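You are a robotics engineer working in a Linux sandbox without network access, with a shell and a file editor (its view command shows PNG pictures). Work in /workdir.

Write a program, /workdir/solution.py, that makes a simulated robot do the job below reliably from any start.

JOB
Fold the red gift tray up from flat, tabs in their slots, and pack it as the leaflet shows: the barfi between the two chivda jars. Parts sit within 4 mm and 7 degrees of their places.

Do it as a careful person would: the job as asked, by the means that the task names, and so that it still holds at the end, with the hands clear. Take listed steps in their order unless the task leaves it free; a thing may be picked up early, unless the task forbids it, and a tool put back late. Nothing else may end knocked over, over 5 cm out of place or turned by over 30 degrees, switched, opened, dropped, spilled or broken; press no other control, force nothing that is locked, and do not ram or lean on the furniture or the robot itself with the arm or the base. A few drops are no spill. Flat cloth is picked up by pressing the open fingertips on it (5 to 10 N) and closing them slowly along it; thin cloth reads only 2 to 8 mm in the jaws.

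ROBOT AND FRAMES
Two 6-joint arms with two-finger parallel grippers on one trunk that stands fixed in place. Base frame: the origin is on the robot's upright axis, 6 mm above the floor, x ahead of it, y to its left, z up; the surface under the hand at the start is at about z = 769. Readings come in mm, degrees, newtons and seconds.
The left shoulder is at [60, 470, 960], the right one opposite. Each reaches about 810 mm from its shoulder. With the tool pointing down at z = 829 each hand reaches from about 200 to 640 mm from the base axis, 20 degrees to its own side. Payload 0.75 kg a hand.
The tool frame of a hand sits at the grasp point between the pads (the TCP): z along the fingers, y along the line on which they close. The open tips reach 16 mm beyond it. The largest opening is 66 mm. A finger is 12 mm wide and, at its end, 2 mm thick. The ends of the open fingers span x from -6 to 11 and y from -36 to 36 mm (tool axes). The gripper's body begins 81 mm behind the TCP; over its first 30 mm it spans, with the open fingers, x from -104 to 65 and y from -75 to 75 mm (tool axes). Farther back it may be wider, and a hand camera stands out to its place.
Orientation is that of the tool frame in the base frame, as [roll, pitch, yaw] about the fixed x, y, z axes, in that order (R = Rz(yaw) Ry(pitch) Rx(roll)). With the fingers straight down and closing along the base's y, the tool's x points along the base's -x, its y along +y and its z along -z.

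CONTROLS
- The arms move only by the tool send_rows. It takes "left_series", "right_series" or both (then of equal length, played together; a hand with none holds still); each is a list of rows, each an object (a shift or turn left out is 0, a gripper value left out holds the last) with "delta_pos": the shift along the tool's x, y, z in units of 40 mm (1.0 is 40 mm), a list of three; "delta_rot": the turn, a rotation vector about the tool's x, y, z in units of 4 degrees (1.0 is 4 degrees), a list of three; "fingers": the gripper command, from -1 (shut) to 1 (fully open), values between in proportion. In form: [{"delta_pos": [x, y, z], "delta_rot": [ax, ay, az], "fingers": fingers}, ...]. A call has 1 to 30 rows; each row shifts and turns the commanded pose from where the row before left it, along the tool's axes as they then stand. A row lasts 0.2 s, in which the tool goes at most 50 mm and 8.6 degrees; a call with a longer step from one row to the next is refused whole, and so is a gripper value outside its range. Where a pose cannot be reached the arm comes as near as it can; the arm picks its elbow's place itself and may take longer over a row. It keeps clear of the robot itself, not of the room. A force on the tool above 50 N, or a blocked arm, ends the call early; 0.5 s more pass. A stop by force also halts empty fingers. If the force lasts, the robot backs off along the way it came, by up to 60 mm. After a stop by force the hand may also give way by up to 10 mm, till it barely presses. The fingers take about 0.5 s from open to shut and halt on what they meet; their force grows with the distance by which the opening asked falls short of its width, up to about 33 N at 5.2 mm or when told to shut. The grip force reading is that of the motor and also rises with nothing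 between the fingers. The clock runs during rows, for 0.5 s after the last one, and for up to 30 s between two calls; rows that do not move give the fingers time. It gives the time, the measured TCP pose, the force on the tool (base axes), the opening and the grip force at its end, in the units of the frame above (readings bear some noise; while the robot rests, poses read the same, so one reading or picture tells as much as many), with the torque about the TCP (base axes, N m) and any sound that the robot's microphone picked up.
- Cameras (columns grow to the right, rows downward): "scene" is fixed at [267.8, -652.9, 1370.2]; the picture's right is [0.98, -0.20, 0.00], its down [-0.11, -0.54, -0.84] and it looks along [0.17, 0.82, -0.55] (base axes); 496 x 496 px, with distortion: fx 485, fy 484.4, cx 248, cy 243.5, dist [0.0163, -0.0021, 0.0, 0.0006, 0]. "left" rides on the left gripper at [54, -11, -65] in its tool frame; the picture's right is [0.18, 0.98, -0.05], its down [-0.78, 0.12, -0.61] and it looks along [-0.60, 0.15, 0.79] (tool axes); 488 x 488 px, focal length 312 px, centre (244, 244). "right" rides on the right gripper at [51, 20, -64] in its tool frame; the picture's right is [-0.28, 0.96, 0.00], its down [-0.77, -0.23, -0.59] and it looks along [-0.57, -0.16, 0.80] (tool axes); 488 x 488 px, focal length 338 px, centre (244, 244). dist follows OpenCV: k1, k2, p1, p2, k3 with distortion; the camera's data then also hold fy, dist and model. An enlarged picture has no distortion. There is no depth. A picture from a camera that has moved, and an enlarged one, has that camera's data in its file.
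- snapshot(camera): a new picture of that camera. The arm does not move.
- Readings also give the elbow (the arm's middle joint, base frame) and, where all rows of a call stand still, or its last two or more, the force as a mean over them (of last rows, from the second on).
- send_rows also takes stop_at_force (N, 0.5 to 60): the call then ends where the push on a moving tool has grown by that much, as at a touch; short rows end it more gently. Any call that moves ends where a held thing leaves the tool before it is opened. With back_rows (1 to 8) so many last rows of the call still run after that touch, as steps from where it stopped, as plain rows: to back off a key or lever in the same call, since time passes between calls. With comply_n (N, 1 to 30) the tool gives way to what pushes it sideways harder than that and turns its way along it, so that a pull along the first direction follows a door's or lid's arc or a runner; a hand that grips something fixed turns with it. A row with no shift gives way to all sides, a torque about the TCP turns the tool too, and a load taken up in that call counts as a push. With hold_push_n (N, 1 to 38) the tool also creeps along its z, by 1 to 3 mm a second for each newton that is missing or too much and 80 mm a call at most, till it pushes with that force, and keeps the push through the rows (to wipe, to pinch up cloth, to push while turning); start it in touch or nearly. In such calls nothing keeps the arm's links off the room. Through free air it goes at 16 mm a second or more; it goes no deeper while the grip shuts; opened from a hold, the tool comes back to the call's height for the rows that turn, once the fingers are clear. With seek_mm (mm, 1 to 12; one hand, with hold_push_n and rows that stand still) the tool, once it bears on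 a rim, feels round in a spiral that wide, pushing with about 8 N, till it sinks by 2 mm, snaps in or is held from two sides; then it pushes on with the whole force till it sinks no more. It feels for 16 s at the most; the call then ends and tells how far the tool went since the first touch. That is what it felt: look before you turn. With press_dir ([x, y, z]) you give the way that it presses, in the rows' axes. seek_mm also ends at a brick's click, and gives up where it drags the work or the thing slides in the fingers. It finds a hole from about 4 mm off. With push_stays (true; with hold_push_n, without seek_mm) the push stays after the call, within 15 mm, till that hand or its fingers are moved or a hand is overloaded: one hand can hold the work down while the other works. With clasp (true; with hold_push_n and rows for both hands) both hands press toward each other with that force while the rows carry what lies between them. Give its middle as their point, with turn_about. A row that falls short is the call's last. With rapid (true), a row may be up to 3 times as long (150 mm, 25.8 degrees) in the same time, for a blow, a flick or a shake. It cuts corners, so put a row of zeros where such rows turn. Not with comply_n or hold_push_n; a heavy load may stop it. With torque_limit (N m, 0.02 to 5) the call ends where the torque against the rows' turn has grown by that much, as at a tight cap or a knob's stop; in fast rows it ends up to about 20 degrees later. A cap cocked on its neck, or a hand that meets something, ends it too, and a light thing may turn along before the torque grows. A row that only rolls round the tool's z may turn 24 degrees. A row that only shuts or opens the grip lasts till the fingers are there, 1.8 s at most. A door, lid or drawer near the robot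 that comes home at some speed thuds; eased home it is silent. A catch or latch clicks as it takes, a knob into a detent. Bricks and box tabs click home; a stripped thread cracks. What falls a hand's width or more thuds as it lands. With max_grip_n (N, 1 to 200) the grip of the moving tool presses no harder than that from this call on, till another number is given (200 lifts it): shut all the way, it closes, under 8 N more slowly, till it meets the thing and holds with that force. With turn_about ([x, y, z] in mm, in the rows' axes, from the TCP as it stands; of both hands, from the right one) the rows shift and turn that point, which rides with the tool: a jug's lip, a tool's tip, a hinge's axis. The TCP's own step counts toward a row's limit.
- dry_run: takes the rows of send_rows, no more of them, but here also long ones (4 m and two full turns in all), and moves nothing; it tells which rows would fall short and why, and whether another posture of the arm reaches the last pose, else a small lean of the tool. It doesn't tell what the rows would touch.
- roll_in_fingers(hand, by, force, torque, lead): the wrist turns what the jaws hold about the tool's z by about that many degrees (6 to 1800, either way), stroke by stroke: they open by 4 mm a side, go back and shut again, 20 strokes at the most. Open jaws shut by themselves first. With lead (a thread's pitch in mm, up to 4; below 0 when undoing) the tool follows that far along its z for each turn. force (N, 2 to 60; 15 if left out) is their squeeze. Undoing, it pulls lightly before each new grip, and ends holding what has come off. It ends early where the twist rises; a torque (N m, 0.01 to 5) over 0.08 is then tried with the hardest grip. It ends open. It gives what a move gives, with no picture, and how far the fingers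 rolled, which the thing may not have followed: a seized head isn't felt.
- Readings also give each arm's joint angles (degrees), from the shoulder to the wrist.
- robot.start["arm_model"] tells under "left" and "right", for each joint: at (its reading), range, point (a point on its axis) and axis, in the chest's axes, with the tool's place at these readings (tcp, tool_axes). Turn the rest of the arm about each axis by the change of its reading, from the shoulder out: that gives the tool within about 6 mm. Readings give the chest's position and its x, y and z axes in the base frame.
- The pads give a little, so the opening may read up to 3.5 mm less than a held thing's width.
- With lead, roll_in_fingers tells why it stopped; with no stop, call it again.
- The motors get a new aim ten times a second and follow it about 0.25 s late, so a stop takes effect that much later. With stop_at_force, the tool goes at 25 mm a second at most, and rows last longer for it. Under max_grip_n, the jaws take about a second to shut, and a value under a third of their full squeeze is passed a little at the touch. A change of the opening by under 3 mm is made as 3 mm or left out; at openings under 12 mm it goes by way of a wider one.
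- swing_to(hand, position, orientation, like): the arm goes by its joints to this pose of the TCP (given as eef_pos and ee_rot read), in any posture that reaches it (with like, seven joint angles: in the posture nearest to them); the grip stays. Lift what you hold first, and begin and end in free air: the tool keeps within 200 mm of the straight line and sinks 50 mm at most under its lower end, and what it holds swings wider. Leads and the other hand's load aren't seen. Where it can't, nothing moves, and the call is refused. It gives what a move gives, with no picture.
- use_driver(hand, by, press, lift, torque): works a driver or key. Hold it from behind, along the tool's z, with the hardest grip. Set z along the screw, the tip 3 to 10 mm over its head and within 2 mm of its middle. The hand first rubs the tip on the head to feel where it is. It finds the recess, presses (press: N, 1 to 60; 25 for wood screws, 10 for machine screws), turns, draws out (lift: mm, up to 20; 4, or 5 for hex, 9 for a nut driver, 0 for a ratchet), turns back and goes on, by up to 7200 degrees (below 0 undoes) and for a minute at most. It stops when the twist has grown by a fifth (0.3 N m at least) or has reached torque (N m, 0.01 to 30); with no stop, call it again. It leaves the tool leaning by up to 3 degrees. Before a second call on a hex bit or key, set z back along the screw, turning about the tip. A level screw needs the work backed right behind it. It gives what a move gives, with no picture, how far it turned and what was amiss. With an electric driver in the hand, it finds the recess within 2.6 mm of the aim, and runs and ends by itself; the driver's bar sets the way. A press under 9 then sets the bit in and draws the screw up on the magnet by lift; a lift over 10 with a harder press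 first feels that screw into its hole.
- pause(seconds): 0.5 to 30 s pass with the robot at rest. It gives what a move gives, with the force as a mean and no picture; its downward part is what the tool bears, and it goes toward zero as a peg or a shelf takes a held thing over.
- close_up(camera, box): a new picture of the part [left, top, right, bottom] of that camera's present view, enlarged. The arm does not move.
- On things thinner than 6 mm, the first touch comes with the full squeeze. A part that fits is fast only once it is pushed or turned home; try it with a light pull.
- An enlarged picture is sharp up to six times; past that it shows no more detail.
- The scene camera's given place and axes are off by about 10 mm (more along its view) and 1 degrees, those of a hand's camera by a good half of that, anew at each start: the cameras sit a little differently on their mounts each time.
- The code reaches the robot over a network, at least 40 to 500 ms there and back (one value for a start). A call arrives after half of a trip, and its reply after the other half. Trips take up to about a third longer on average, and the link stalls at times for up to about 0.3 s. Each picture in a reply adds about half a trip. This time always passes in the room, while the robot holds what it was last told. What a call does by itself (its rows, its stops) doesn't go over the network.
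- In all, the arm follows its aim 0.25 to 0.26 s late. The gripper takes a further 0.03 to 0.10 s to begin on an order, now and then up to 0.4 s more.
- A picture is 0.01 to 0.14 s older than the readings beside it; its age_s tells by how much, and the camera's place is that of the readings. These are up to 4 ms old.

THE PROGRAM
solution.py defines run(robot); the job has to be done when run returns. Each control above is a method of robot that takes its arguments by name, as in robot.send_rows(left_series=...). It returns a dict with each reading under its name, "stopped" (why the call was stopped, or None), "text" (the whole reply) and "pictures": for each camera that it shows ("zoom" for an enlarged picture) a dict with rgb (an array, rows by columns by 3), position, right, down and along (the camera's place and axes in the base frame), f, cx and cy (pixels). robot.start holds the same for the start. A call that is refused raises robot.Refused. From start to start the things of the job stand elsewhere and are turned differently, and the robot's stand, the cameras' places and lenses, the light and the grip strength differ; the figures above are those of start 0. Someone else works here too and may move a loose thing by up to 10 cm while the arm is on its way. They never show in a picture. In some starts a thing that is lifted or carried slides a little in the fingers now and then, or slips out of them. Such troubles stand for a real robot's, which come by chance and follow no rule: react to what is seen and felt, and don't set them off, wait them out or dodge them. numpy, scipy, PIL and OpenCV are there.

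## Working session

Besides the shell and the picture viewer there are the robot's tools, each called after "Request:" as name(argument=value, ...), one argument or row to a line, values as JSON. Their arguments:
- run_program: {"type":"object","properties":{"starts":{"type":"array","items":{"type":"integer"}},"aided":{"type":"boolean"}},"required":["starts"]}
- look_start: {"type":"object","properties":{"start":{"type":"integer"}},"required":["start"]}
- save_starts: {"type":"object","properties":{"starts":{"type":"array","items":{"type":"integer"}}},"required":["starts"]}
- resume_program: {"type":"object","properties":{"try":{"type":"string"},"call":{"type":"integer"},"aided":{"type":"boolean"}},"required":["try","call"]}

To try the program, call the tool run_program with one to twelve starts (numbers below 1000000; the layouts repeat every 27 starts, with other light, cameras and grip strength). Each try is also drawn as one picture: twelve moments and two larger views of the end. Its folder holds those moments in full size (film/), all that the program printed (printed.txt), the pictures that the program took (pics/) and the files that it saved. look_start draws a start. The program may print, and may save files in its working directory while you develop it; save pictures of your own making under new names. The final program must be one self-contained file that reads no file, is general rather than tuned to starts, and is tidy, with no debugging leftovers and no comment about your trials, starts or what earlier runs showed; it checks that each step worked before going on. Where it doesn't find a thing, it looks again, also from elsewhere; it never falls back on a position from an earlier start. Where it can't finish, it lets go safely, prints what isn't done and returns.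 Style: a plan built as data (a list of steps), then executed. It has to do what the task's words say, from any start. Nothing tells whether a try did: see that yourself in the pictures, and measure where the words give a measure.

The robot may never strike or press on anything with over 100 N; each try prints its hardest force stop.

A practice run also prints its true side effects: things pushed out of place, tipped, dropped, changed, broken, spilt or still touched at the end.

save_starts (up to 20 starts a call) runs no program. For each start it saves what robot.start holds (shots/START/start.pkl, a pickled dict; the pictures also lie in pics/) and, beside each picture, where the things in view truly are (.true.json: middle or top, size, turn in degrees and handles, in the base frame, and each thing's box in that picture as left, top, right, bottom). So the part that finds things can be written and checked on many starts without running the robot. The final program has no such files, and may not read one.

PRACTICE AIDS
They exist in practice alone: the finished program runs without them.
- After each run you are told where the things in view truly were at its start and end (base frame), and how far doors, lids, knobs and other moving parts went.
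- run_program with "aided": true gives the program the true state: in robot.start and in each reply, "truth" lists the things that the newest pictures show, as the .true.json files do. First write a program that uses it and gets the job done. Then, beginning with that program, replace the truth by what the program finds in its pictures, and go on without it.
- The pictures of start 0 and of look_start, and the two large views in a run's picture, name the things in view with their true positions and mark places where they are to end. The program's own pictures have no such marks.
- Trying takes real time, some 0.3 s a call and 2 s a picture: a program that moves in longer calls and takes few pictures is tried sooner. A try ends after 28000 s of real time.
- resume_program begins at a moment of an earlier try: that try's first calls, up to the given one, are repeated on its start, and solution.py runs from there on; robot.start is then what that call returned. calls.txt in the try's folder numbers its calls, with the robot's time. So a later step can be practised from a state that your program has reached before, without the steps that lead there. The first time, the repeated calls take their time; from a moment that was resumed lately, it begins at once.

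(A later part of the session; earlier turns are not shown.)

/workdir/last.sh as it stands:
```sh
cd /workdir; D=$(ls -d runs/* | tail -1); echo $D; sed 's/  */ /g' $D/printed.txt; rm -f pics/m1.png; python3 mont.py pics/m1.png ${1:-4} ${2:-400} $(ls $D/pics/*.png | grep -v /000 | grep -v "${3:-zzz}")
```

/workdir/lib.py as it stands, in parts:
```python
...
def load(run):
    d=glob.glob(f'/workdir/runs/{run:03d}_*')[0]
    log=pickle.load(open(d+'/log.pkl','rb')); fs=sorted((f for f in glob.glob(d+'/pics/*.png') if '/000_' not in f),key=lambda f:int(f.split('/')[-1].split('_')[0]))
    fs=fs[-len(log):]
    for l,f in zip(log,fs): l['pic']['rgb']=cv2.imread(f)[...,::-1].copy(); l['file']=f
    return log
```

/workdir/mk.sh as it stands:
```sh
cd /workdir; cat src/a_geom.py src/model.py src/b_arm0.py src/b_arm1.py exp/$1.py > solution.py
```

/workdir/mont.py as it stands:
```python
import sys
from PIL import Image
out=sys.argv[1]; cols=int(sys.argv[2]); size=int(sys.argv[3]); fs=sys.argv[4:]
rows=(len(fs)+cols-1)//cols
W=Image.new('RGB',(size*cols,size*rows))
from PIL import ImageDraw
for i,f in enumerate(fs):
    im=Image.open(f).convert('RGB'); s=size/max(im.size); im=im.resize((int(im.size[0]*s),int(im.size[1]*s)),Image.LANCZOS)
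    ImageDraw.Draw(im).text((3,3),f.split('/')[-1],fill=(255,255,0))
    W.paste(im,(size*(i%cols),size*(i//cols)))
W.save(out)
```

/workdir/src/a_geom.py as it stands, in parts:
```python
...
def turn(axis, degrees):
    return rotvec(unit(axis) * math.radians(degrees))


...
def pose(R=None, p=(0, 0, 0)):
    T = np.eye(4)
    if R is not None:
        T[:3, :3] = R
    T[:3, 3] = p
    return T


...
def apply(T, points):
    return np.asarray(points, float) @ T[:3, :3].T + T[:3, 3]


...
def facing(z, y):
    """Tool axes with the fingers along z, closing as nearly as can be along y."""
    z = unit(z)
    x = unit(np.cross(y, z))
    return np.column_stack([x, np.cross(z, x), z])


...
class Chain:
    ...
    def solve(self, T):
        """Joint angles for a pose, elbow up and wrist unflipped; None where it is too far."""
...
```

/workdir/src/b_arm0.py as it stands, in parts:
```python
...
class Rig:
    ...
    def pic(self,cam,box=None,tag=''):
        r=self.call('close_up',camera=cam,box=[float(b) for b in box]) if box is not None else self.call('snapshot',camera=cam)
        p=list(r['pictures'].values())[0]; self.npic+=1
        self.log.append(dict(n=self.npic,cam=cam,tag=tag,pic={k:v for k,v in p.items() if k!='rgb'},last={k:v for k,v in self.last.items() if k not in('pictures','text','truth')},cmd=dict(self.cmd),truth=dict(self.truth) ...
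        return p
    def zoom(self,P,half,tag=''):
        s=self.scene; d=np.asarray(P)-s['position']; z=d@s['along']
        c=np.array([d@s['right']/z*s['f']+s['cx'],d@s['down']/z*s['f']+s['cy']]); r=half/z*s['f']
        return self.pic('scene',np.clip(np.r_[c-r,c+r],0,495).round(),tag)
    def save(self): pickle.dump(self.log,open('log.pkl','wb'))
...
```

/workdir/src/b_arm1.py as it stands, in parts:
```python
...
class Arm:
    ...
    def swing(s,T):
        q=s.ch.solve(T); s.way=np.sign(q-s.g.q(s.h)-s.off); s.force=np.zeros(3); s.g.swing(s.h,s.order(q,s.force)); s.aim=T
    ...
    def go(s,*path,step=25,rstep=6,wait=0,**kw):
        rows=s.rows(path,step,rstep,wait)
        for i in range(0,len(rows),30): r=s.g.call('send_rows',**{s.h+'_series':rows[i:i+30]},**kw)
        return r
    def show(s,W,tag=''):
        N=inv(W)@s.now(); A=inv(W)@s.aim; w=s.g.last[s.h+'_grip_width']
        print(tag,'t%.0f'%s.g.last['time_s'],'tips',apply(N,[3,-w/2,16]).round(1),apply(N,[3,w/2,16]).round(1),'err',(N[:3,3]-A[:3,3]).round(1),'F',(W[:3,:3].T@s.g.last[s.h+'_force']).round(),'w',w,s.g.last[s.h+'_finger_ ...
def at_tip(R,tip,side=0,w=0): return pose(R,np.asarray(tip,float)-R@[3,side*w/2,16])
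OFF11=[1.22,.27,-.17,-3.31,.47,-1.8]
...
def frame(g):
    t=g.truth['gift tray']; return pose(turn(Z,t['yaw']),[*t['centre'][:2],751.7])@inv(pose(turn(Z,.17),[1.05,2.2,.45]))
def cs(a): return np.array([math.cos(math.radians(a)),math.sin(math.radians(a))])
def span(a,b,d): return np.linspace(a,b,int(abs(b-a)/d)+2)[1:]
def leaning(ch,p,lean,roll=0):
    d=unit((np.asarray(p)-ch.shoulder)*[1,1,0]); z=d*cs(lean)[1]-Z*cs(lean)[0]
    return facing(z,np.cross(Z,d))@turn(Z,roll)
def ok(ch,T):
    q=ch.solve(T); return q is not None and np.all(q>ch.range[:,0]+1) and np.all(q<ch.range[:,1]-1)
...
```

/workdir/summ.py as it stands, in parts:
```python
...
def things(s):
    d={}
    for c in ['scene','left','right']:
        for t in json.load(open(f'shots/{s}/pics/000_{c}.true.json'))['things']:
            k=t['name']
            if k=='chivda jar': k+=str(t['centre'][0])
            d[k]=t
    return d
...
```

View /workdir/pics/top.png

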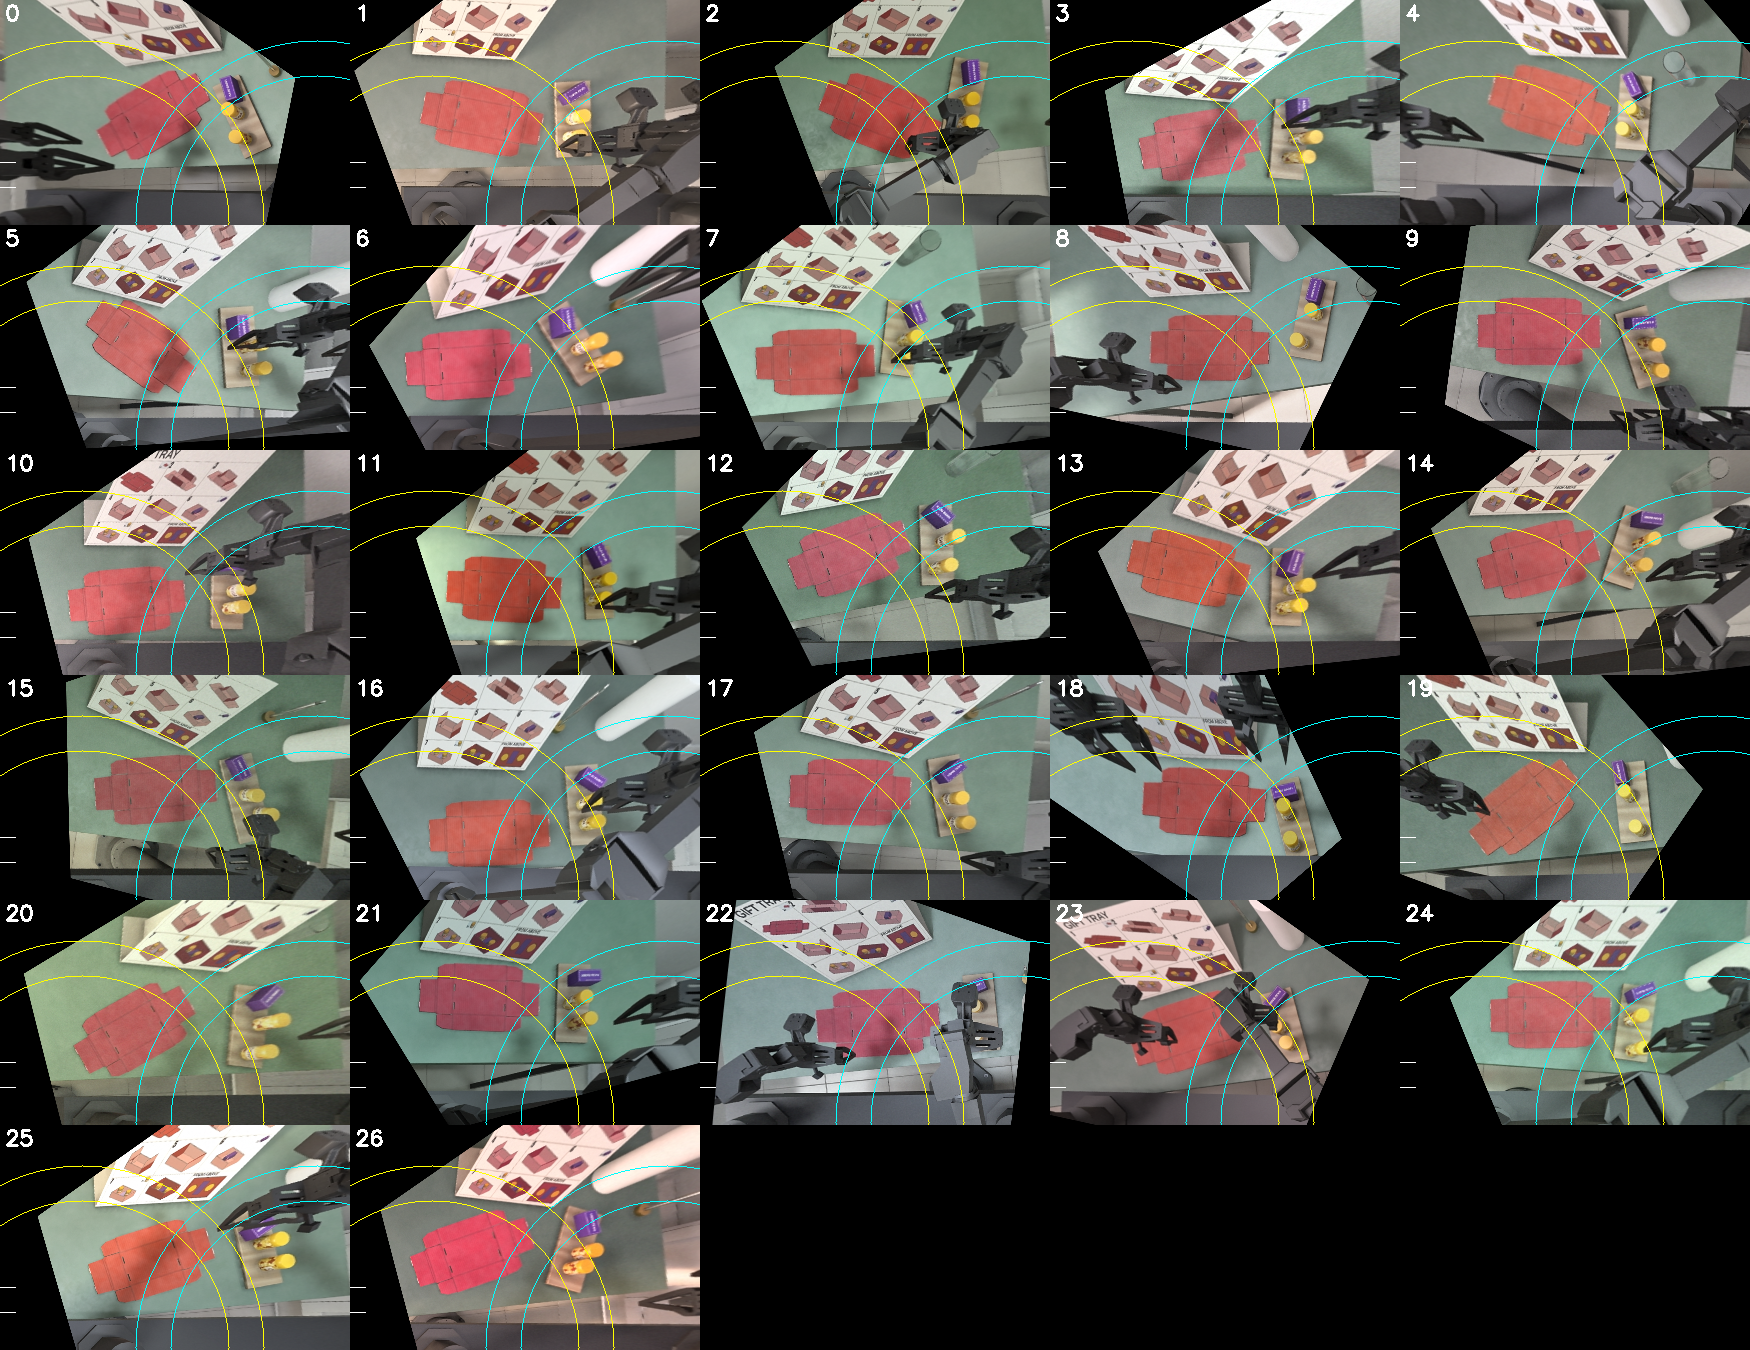

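```bash
cd /workdir && grep -n "right" exp/e1[0-6].py | head; cat > exp/e20.py <<'E'
def lift(g,L,C,length,end,W,lean=-10,bite=10):
    sg=min((s for s in (1,-1) if ok(L.ch,C@at_tip(facing(-Z,s*Y),[0,0,3]))),key=lambda s:abs(L.ch.solve(C@at_tip(facing(-Z,s*Y),[0,0,3]))[5]))
    def P(B,w=40,F=(0,0),al=lean): return (C@at_tip(turn(X,al)@facing(-Z,sg*Y),[0,*B],sg,w),w,C[:3,:3]@[0,*F])
    def S(t): g.pic('scene'); L.show(C,t)
    L.swing(P((length+5,100))[0])
    L.go(P((length+5,12)),step=14); L.go(P((length+5,0)),P((length+5,0),F=(0,-4)),step=3); L.show(C,'down')
    L.go(P((length,0),F=(-2,-2)),P((length,0),F=(-5,-1)),step=1.5,wait=1); S('edge')
    t0=0
    for t1 in (15,35,60):
        L.go(*[P(length*cs(t)-[0,t/10],F=-4*cs(t)*(1-t/80)) for t in span(t0,t1,3)]); t0=t1; S(t1)
    for t1 in (90,120,140,end):
        L.go(*[P(max(50,57-(t-60)/5)*cs(t)+2.5*cs(t-90)+[0,1.5],w=np.clip((140-t),0,40),F=2*cs(t+90),al=lean*max(0,(120-t)/60)) for t in span(t0,t1,5)]); t0=t1; S(t1)
    L.go(*[P(50*cs(t)+2.5*cs(t-90)+[0,1.5],w=np.clip((140-t),0,40),al=0) for t in span(end,75,8)]); 
    L.go(P((15,110),al=0)); S('up')
def run(robot):
    g=Rig(robot); g.scene=g.pic('scene')
    L=Arm(g,'left',OFF11); R=Arm(g,'right',np.zeros(6)); W=frame(g)
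    p=apply(W,[205,0,8]); Rr=leaning(R.ch,p,30)
    R.swing(at_tip(Rr,p+[0,0,100])); R.go(at_tip(Rr,p+[0,0,20]),step=15); R.go(at_tip(Rr,p),(at_tip(Rr,p),66,[0,0,-28]),step=4); R.show(W,'anchor')
    lift(g,L,W@pose(None,[0,69,0]),63,155,W)
    W=frame(g)
    lift(g,L,W@pose(turn(Z,180),[0,-69,0]),63,155,W)
    g.zoom(apply(W,[0,0,40]),260)
    g.save(); print(' '*2500)
E
sh mk.sh e20
```

```text
exp/e12.py:3:    L=Arm(g,'left',OFF11); R=Arm(g,'right',[0]*6)
exp/e14.py:3:    L=Arm(g,'left',OFF11); R=Arm(g,'right',[0]*6)
```

Request:
run_program(
  starts=[11],
  aided=true,
)

```text
start 11: the program crashed; ended at 6 s after 4 calls; force stops 0; side effects: gift right inner is still touched; picture: runs/027_start11/film.png
truly, at the start (base frame, mm): gift tray middle [406.0, 153.0, 753.0], turned -93.0 degrees; barfi pack middle [543.0, -216.0, 777.0], turned -152.0 degrees; chivda jar middle [364.0, -210.0, 787.0], turned 124.0 degrees; chivda jar middle [440.0, -227.0, 787.0], turned -78.0 degrees; snack board middle [441.0, -240.0, 757.0], turned -86.0 degrees; gift tray front wall middle [305.0, 157.0, 753.0], turned to 0.0 degrees (shut 90.0, open 0.0); gift tray right front ear middle [301.0, 21.0, 753.0], turned to 0.0 degrees (shut 90.0, open 0.0); gift tray right outer wall middle [400.0, 13.0, 753.0], turned to 0.0 degrees (shut 90.0, open 0.0); gift tray right inner wall middle [397.0, -56.0, 753.0], turned to 0.0 degrees (shut 90.0, open 0.0); gift tray right wall top middle [398.0, -22.0, 753.0], turned to 0.0 degrees (shut 90.0, open 0.0); gift tray left front ear middle [313.0, 293.0, 753.0], turned to 0.0 degrees (shut 90.0, open 0.0); gift tray back wall middle [506.0, 148.0, 753.0], turned to 0.0 degrees (shut 90.0, open 0.0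); gift tray right back ear middle [499.0, 12.0, 753.0], turned to 0.0 degrees (shut 90.0, open 0.0); gift tray left outer wall middle [412.0, 292.0, 753.0], turned to 0.0 degrees (shut 90.0, open 0.0); gift tray left wall top middle [414.0, 327.0, 753.0], turned to 0.0 degrees (shut 90.0, open 0.0); gift tray left inner wall middle [415.0, 362.0, 753.0], turned to 0.0 degrees (shut 90.0, open 0.0)
truly, at the end (base frame, mm): gift tray middle [407.0, 154.0, 753.0], turned -92.0 degrees; barfi pack middle [543.0, -216.0, 777.0], turned -152.0 degrees; chivda jar middle [364.0, -210.0, 787.0], turned 124.0 degrees; chivda jar middle [440.0, -227.0, 787.0], turned -78.0 degrees; gift tray right inner wall middle [398.0, -55.0, 753.0], turned to 0.0 degrees (shut 90.0, open 0.0); gift tray right wall top middle [400.0, -20.0, 753.0], turned to -0.0 degrees (shut 90.0, open 0.0); gift tray right outer wall middle [401.0, 14.0, 753.0], turned to -0.0 degrees (shut 90.0, open 0.0); gift tray right front ear middle [302.0, 22.0, 753.0], turned to -0.0 degrees (shut 90.0, open 0.0); gift tray right back ear middle [500.0, 14.0, 753.0], turned to 0.0 degrees (shut 90.0, open 0.0); snack board middle [441.0, -240.0, 757.0], turned -86.0 degrees; gift tray front wall middle [306.0, 158.0, 753.0], turned to 0.0 degrees (shut 90.0, open 0.0); gift tray back wall middle [507.0, 150.0, 753.0], turned to 0.0 degrees (shut 90.0, open 0.0); gift tray left outer wall middle [412.0, 294.0, 753.0], turned to 0.0 degrees (shut 90.0, open 0.0); gift tray left front ear middle [313.0, 294.0, 753.0], turned to 0.0 degrees (shut 90.0, open 0.0); gift tray leaflet middle [731.0, 91.0, 883.0], turned -91.0 degrees; gift tray left back ear middle [511.0, 286.0, 753.0], turned to 0.0 degrees (shut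 90.0, open 0.0)
truly, parts that move: gift tray front wall turns from 90 (shut) to 0 (open) degrees: 0 at the start, 0 to 0 on the way, 0 at the end; gift tray right front ear turns from 90 (shut) to 0 (open) degrees: 0 at the start, 0 to 0 on the way, -0 at the end; gift tray right outer wall turns from 90 (shut) to 0 (open) degrees: 0 at the start, 0 to 0 on the way, -0 at the end; gift tray right inner wall turns from 90 (shut) to 0 (open) degrees: 0 at the start, 0 to 0 on the way, 0 at the end; gift tray right wall top turns from 90 (shut) to 0 (open) degrees: 0 at the start, 0 to 0 on the way, -0 at the end; gift tray left front ear turns from 90 (shut) to 0 (open) degrees: 0 at the start, 0 to 0 on the way, 0 at the end; gift tray back wall turns from 90 (shut) to 0 (open) degrees: 0 at the start, 0 to 0 on the way, 0 at the end; gift tray right back ear turns from 90 (shut) to 0 (open) degrees: 0 at the start, 0 to 0 on the way, 0 at the end
anchor t6 tips [224.   26.9  10.6] [187.  -27.7  10. ] err [ 0.5 -0.5  2.3] F [ 2. -2. 26.] w 66.0 0.0 | [407 154 753] y-92 t0 
Traceback (most recent call last):
  File "solution.py", line 363, in run
    lift(g,L,W@pose(None,[0,69,0]),63,155,W)
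    ~~~~^^^^^^^^^^^^^^^^^^^^^^^^^^^^^^^^^^^^
  File "solution.py", line 348, in lift
    L.swing(P((length+5,100))[0])
    ~~~~~~~^^^^^^^^^^^^^^^^^^^^^^
  File "solution.py", line 188, in swing
    q=s.ch.solve(T); s.way=np.sign(q-s.g.q(s.h)-s.off); s.force=np.zeros(3); s.g.swing(s.h,s.order(q,s.force)); s.aim=T
                                   ~^~~~~~~~~~~
TypeError: unsupported operand type(s) for -: 'NoneType' and 'float'
```

```bash
cd /workdir && sh last.sh 1 496 scene
```

```text
runs/027_start11
anchor t6 tips [224. 26.9 10.6] [187. -27.7 10. ] err [ 0.5 -0.5 2.3] F [ 2. -2. 26.] w 66.0 0.0 | [407 154 753] y-92 t0 
Traceback (most recent call last):
 File "solution.py", line 363, in run
 lift(g,L,W@pose(None,[0,69,0]),63,155,W)
 ~~~~^^^^^^^^^^^^^^^^^^^^^^^^^^^^^^^^^^^^
 File "solution.py", line 348, in lift
 L.swing(P((length+5,100))[0])
 ~~~~~~~^^^^^^^^^^^^^^^^^^^^^^
 File "solution.py", line 188, in swing
 q=s.ch.solve(T); s.way=np.sign(q-s.g.q(s.h)-s.off); s.force=np.zeros(3); s.g.swing(s.h,s.order(q,s.force)); s.aim=T
 ~^~~~~~~~~~~
TypeError: unsupported operand type(s) for -: 'NoneType' and 'float'Traceback (most recent call last):
    fh = fp.fileno()
         ^^^^^^^^^
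AttributeError: '_idat' object has no attribute 'fileno'

During handling of the above exception, another exception occurred:

Traceback (most recent call last):
  File "/workdir/mont.py", line 11, in <module>
    W.save(out)
    ~~~~~~^^^^^
ValueError: cannot write empty image
```

```bash
cd /workdir && sed -i 's/lift(g,L,W@pose(None,\[0,69,0\]),63,155,W)/lift(g,L,W@pose(None,[-30,69,0]),63,155,W,lean=-2)/; s/\[0,-69,0\]),63,155,W)/[0,-69,0]),63,155,W,lean=-2)/' exp/e20.py && sed -i 's/grep -v "${3:-zzz}")/grep -v "${3:-zzz}") 2>\/dev\/null/' last.sh && sh mk.sh e20
```

```text
(no output)
```

Request:
run_program(
  starts=[11],
  aided=true,
)

```text
start 11: the program ran to its end; ended at 63 s after 49 calls; force stops 0; side effects: gift right inner is still touched; picture: runs/028_start11/film.png
truly, at the start (base frame, mm): gift tray middle [406.0, 153.0, 753.0], turned -93.0 degrees; barfi pack middle [543.0, -216.0, 777.0], turned -152.0 degrees; chivda jar middle [364.0, -210.0, 787.0], turned 124.0 degrees; chivda jar middle [440.0, -227.0, 787.0], turned -78.0 degrees; snack board middle [441.0, -240.0, 757.0], turned -86.0 degrees; gift tray front wall middle [305.0, 157.0, 753.0], turned to 0.0 degrees (shut 90.0, open 0.0); gift tray right front ear middle [301.0, 21.0, 753.0], turned to 0.0 degrees (shut 90.0, open 0.0); gift tray right outer wall middle [400.0, 13.0, 753.0], turned to 0.0 degrees (shut 90.0, open 0.0); gift tray right inner wall middle [397.0, -56.0, 753.0], turned to 0.0 degrees (shut 90.0, open 0.0); gift tray right wall top middle [398.0, -22.0, 753.0], turned to 0.0 degrees (shut 90.0, open 0.0); gift tray left front ear middle [313.0, 293.0, 753.0], turned to 0.0 degrees (shut 90.0, open 0.0); gift tray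 back wall middle [506.0, 148.0, 753.0], turned to 0.0 degrees (shut 90.0, open 0.0); gift tray right back ear middle [499.0, 12.0, 753.0], turned to 0.0 degrees (shut 90.0, open 0.0); gift tray left outer wall middle [412.0, 292.0, 753.0], turned to 0.0 degrees (shut 90.0, open 0.0); gift tray left wall top middle [414.0, 327.0, 753.0], turned to 0.0 degrees (shut 90.0, open 0.0); gift tray left inner wall middle [415.0, 362.0, 753.0], turned to 0.0 degrees (shut 90.0, open 0.0)
truly, at the end (base frame, mm): gift tray middle [408.0, 154.0, 753.0], turned -93.0 degrees; barfi pack middle [543.0, -216.0, 777.0], turned -152.0 degrees; chivda jar middle [440.0, -227.0, 787.0], turned -78.0 degrees; gift tray right inner wall middle [398.0, -55.0, 753.0], turned to 0.0 degrees (shut 90.0, open 0.0); gift tray right wall top middle [400.0, -21.0, 753.0], turned to -0.0 degrees (shut 90.0, open 0.0); gift tray right outer wall middle [402.0, 14.0, 753.0], turned to -0.0 degrees (shut 90.0, open 0.0); gift tray right front ear middle [303.0, 22.0, 754.0], turned to 0.4 degrees (shut 90.0, open 0.0); gift tray front wall middle [308.0, 158.0, 754.0], turned to 0.7 degrees (shut 90.0, open 0.0); gift tray right back ear middle [501.0, 13.0, 754.0], turned to 0.5 degrees (shut 90.0, open 0.0); snack board middle [441.0, -240.0, 757.0], turned -86.0 degrees; gift tray left front ear middle [315.0, 294.0, 754.0], turned to -0.0 degrees (shut 90.0, open 0.0); gift tray left outer wall middle [415.0, 293.0, 754.0], turned to 0.4 degrees (shut 90.0, open 0.0); gift tray back wall middle [509.0, 149.0, 754.0], turned to 0.6 degrees (shut 90.0, open 0.0); gift tray left wall top middle [416.0, 328.0, 754.0], turned to 0.1 degrees (shut 90.0, open 0.0); gift tray left back ear middle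 [514.0, 285.0, 754.0], turned to 0.5 degrees (shut 90.0, open 0.0); gift tray left inner wall middle [418.0, 363.0, 754.0], turned to -0.1 degrees (shut 90.0, open 0.0)
truly, parts that move: gift tray front wall turns from 90 (shut) to 0 (open) degrees: 0 at the start, 0 to 3.3 on the way, 0.7 at the end; gift tray right front ear turns from 90 (shut) to 0 (open) degrees: 0 at the start, 0 to 0.4 on the way, 0.4 at the end; gift tray right outer wall turns from 90 (shut) to 0 (open) degrees: 0 at the start, 0 to 0.9 on the way, -0 at the end; gift tray right inner wall turns from 90 (shut) to 0 (open) degrees: 0 at the start, 0 to 4.2 on the way, 0 at the end; gift tray right wall top turns from 90 (shut) to 0 (open) degrees: 0 at the start, -0.1 to 3.9 on the way, -0 at the end; gift tray left front ear turns from 90 (shut) to 0 (open) degrees: 0 at the start, 0 to 0 on the way, -0 at the end; gift tray back wall turns from 90 (shut) to 0 (open) degrees: 0 at the start, 0 to 0.9 on the way, 0.6 at the end; gift tray right back ear turns from 90 (shut) to 0 (open) degrees: 0 at the start, 0 to 0.5 on the way, 0.5 at the end
```

```bash
cd /workdir && sh last.sh 1 496 scene
```

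```text
runs/028_start11
anchor t6 tips [223.3 26.5 10.4] [186.2 -27.9 9.8] err [-0.2 -0.7 2.1] F [-2. -0. 26.] w 65.9 0.0 | [407 154 753] y-92 t0 
down t12 tips [-0. 28.3 2.9] [ 0. 68.9 1.5] err [-0.2 0.5 1.5] F [ 3. 7. 11.] w 40.7 0.4 | [407 154 753] y-92 t0 
edge t14 tips [ 2.4 20.5 2.7] [ 2.1 61.1 1. ] err [ 2.1 -2.1 1.1] F [ 2. 9. -2.] w 40.7 1.0 | [405 154 753] y-92 t0 
15 t16 tips [ 0.3 14.8 12.6] [ 0.1 55.5 10.4] err [ 0.2 -5.4 -4. ] F [ 6. 14. -5.] w 40.7 0.7 | [400 153 762] y-91 t3 riw=1 rwt=1
35 t19 tips [ 2.8 5.5 31.5] [ 2.7 45.8 29.3] err [ 2.7 -5.6 -2.9] F [ 6. 13. -3.] w 40.4 0.1 | [398 153 753] y-90 t0 
60 t22 tips [ 2.1 -10.2 48.3] [ 2.1 30.2 46.6] err [ 2.1 -1.4 -1.8] F [ 5. 12. -3.] w 40.4 0.0 | [398 153 753] y-90 t0 
90 t24 tips [ 2.8 -41. 52.2] [ 2.8 -0.6 51. ] err [ 2.7 -3.1 -1.2] F [ 6. 10. -4.] w 40.4 0.2 | [398 153 753] y-90 t0 
120 t26 tips [ 1.5 -46.4 43.7] [ 1.5 -26.4 43.5] err [ 1.5 -3.4 -2.4] F [ 6. 10. -4.] w 20.0 0.1 | [398 153 753] y-90 t0 
140 t28 tips [ 1.5 -40.2 32.4] [ 1.5 -40.2 32.4] err [ 1.6 -3.3 -3.1] F [-0. 2. 3.] w 0.0 26.1 | [398 153 753] y-90 t0 
155 t30 tips [ -0.8 -46.4 21.3] [ -0.8 -46.4 21.3] err [-0.8 -2. -3.6] F [-0. 1. 3.] w 0.0 25.6 | [398 153 753] y-90 t0 
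up t35 tips [ -1.5 -24.2 110.9] [ -1.5 15.6 110.9] err [-1.5 0.8 0.9] F [ 1. 2. -5.] w 39.8 0.0 | [398 153 753] y-90 t0 
down t40 tips [ 1.1 68.4 1.3] [ 1.3 29.1 2.8] err [1.2 0.8 1.3] F [ 5. 4. 16.] w 39.4 0.0 | [398 153 753] y-90 t0 
edge t42 tips [ 3.4 56.5 0.9] [ 3.3 16.4 2.7] err [ 3.3 -6.4 1.1] F [6. 8. 5.] w 40.1 0.9 | [404 153 753] y-92 t0 
15 t44 tips [ 2.6 56.2 14.1] [ 2.8 16.1 15.8] err [ 2.6 -4.7 -0.6] F [ 1. 3. -7.] w 40.1 0.4 | [404 153 765] y-92 t4 fw=1 riw=2 rwt=1
35 t47 tips [ 1.1 54.9 30.3] [ 0.9 14.7 31.4] err [ 0.8 3.1 -2.5] F [ 1. 5. -8.] w 40.2 1.4 | [405 151 780] y-92 t9 fw=3 riw=4 rwt=3
60 t49 tips [-1.2 30.7 50.7] [-1.2 -9.1 52.1] err [-1.2 -0.7 2.2] F [ 4. 4. -0.] w 39.8 0.1 | [408 154 753] y-93 t0 
90 t52 tips [ 0.6 -1.3 52.6] [ 0.9 -41.1 53.7] err [ 0.7 -3.6 0.3] F [5. 6. 1.] w 39.8 0.2 | [408 154 753] y-93 t0 
120 t54 tips [ 1.1 -26.5 46.3] [ 1.1 -46.1 46.3] err [ 1.1 -3.4 0.2] F [6. 6. 2.] w 19.6 0.0 | [408 154 753] y-93 t0 
140 t56 tips [ -0.4 -40.8 34.9] [ -0.4 -40.8 34.9] err [-0.3 -4. -0.7] F [5. 5. 2.] w 0.0 23.0 | [408 154 753] y-93 t0 
155 t58 tips [ -0.6 -46.4 24.2] [ -0.6 -46.4 24.2] err [-0.5 -2.1 -0.6] F [3. 7. 2.] w 0.0 22.8 | [408 154 753] y-93 t0 
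up t62 tips [ -1. 15. 108.4] [ -0.6 -25. 108.3] err [-0.7 -0. -1.7] F [ 0. -0. -5.] w 40.0 0.1 | [408 154 753] y-93 t0 
 
```

```bash
cd /workdir && cat summ.py | head -20; python3 - <<'E'
import pickle,numpy as np
from summ import things
np.set_printoptions(suppress=True,linewidth=200)
for s in list(range(29))+[54,55]:
    st=pickle.load(open(f'shots/{s}/start.pkl','rb')); p=st['pictures']['scene']; d=things(s); b=d.get('barfi pack'); lf=d.get('gift tray leaflet')
    print(s,np.round(p['position']).astype(int),int(p['f']),p['rgb'].shape[0],p['model'][:5],np.round(p['dist'][:2],2),np.int_(st['left_eef_pos']),np.int_(st['right_eef_pos']),'barfi',b and (np.int_(b['centre'][:2]),b['yaw']),[k for k in d if not k.startswith(('gift','barfi','chiv','snack'))])
print(d['barfi pack'],d['chivda jar'],d['gift tray leaflet'],{k:v for k,v in st['pictures']['left'].items() if k!='rgb'})
E
python3 mont.py pics/m1.png 3 496 runs/026_start11/pics/*zoom.png runs/002_start8/pics/00[1-5]_zoom.png
```

```text
import json,sys,glob,numpy as np
def things(s):
    d={}
    for c in ['scene','left','right']:
        for t in json.load(open(f'shots/{s}/pics/000_{c}.true.json'))['things']:
            k=t['name']
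            if k=='chivda jar': k+=str(t['centre'][0])
            d[k]=t
    return d
if __name__=='__main__':
  for s in sorted(int(x.split('/')[1]) for x in glob.glob('shots/*')):
    d=things(s)
    print('==',s)
    for k,t in d.items():
        if 'size' in t: print('  ',k,t.get('centre'),t['size'],t['yaw'],t['foot_top_z'])
0 [ 268 -653 1370] 485 496 radia [ 0.02 -0.  ] [ 334  114 1003] [ 267 -110 1083] barfi (array([ 573, -141]), 17.0) []
1 [ 260  732 1634] 438 496 radia [ 0.02 -0.01] [ 301  186 1082] [ 347  -53 1027] barfi (array([541, -59]), 122.0) []
2 [ 315  438 1654] 478 496 radia [ 0.04 -0.01] [ 349   45 1010] [ 432 -361 1035] barfi (array([ 656, -256]), 7.0) []
3 [ 261  849 1367] 557 496 radia [0.03 0.  ] [385 159 956] [ 324 -140  988] barfi (array([ 502, -153]), -178.0) []
4 [  41 -798 1674] 488 496 radia [-0.01 -0.  ] [ 266  114 1085] [ 330 -710 1010] barfi (array([ 573, -138]), -155.0) []
5 [ 179 1129 1585] 676 496 radia [ 0.02 -0.01] [397 127 966] [ 373 -185  966] barfi (array([ 539, -169]), -174.0) []
6 [  36  911 1365] 554 496 radia [ 0. -0.] [ 350  288 1057] [ 280  -65 1077] barfi (array([534,   7]), -173.0) []
7 [ 120 1074 1781] 676 496 radia [-0.01  0.01] [ 358  215 1013] [ 373 -650  993] barfi (array([606, -58]), 19.0) []
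8 [ 148 -740 1804] 685 496 radia [-0.02 -0.  ] [ 281   66 1068] [ 289 -750  994] barfi (array([ 691, -263]), 165.0) []
9 [ 593  733 1570] 479 496 radia [ 0.03 -0.  ] [323 142 994] [ 328 -129  994] barfi (array([ 571, -112]), 95.0) ['kitchen roll']
10 [ 202  825 1461] 480 496 radia [ 0. -0.] [381 248 972] [ 333 -113  996] barfi (array([ 477, -129]), 75.0) []
11 [ 182  679 1494] 511 496 radia [ 0.06 -0.03] [ 273   95 1068] [ 341 -241 1043] barfi (array([ 543, -216]), -152.0) []
12 [ 241  765 1470] 535 496 radia [ 0.02 -0.03] [ 317  155 1026] [ 332 -118  995] barfi (array([ 664, -114]), -134.0) []
13 [ 150  801 1381] 588 496 radia [-0.02 -0.01] [ 327  133 1003] [ 334 -113 1038] barfi (array([ 477, -123]), -20.0) []
14 [ 102 1039 1674] 676 496 radia [ 0.02 -0.02] [ 330  125 1052] [ 367 -198 1017] barfi (array([ 641, -188]), 82.0) ['kitchen roll']
15 [ 513  667 1625] 493 496 radia [ 0.03 -0.01] [ 321  147 1008] [ 368 -196 1030] barfi (array([ 569, -113]), 26.0) ['kitchen roll']
16 [ 126  720 1530] 447 496 radia [ 0.01 -0.01] [ 321  148 1019] [ 343  -75 1013] barfi (array([ 534, -114]), -124.0) []
17 [ 349  717 1490] 500 496 radia [-0.02  0.02] [ 276   87 1063] [ 267 -109 1064] barfi (array([ 560, -170]), 130.0) []
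18 [-148 -388 1449] 668 496 radia [ 0.04 -0.  ] [323 142 994] [ 376 -179  970] barfi (array([ 447, -146]), -76.0) ['press plunger']
19 [ -52 -559 1821] 676 496 radia [ 0.04 -0.02] [ 298  192 1118] [ 350 -685  994] barfi (array([575, -93]), 11.0) []
20 [ 191 1196 1548] 676 496 radia [0.01 0.02] [ 335  111 1042] [ 386 -156  978] barfi (array([ 545, -196]), -46.0) []
21 [  29 1060 1628] 669 496 radia [ 0.01 -0.02] [ 308  174 1113] [ 279  -69 1079] barfi (array([ 616, -127]), 91.0) []
22 [ 387 -570 1700] 541 496 radia [ 0.04 -0.01] [348  56 984] [ 390 -410 1109] barfi (array([ 582, -321]), -68.0) ['kitchen roll']
23 [ 133 -572 1895] 682 496 radia [ 0.01 -0.02] [ 332  118 1012] [ 381 -168  976] barfi (array([ 550, -121]), 143.0) []
24 [ 145  657 1538] 482 496 radia [0.03 0.  ] [ 272   97 1054] [ 311 -167 1044] barfi (array([ 557, -142]), 110.0) ['kitchen roll']
25 [ 226  816 1365] 540 496 radia [0.01 0.  ] [426 211 950] [ 370 -193 1027] barfi (array([ 509, -157]), 124.0) []
26 [ 238  854 1453] 491 496 radia [ 0.03 -0.01] [ 260  128 1079] [ 331 -120 1020] barfi (array([ 560, -118]), 12.0) ['press plunger']
27 [ 128  742 1508] 506 496 radia [ 0.02 -0.01] [ 261  126 1095] [ 314 -161 1104] barfi (array([ 573, -141]), 17.0) []
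28 [ 168  897 1430] 485 496 radia [ 0. -0.] [ 300  188 1108] [ 344  -72 1025] barfi (array([541, -59]), 122.0) []
54 [  84  782 1432] 554 496 radia [-0.   -0.01] [ 320  149 1015] [ 333 -115 1040] barfi (array([ 573, -141]), 17.0) []
55 [-392 -772 1917] 559 496 radia [0. 0.] [ 356  219 1066] [ 363 -669 1045] barfi (array([541, -59]), 122.0) []Traceback (most recent call last):
  File "<stdin>", line 7, in <module>
KeyError: 'chivda jar'
```

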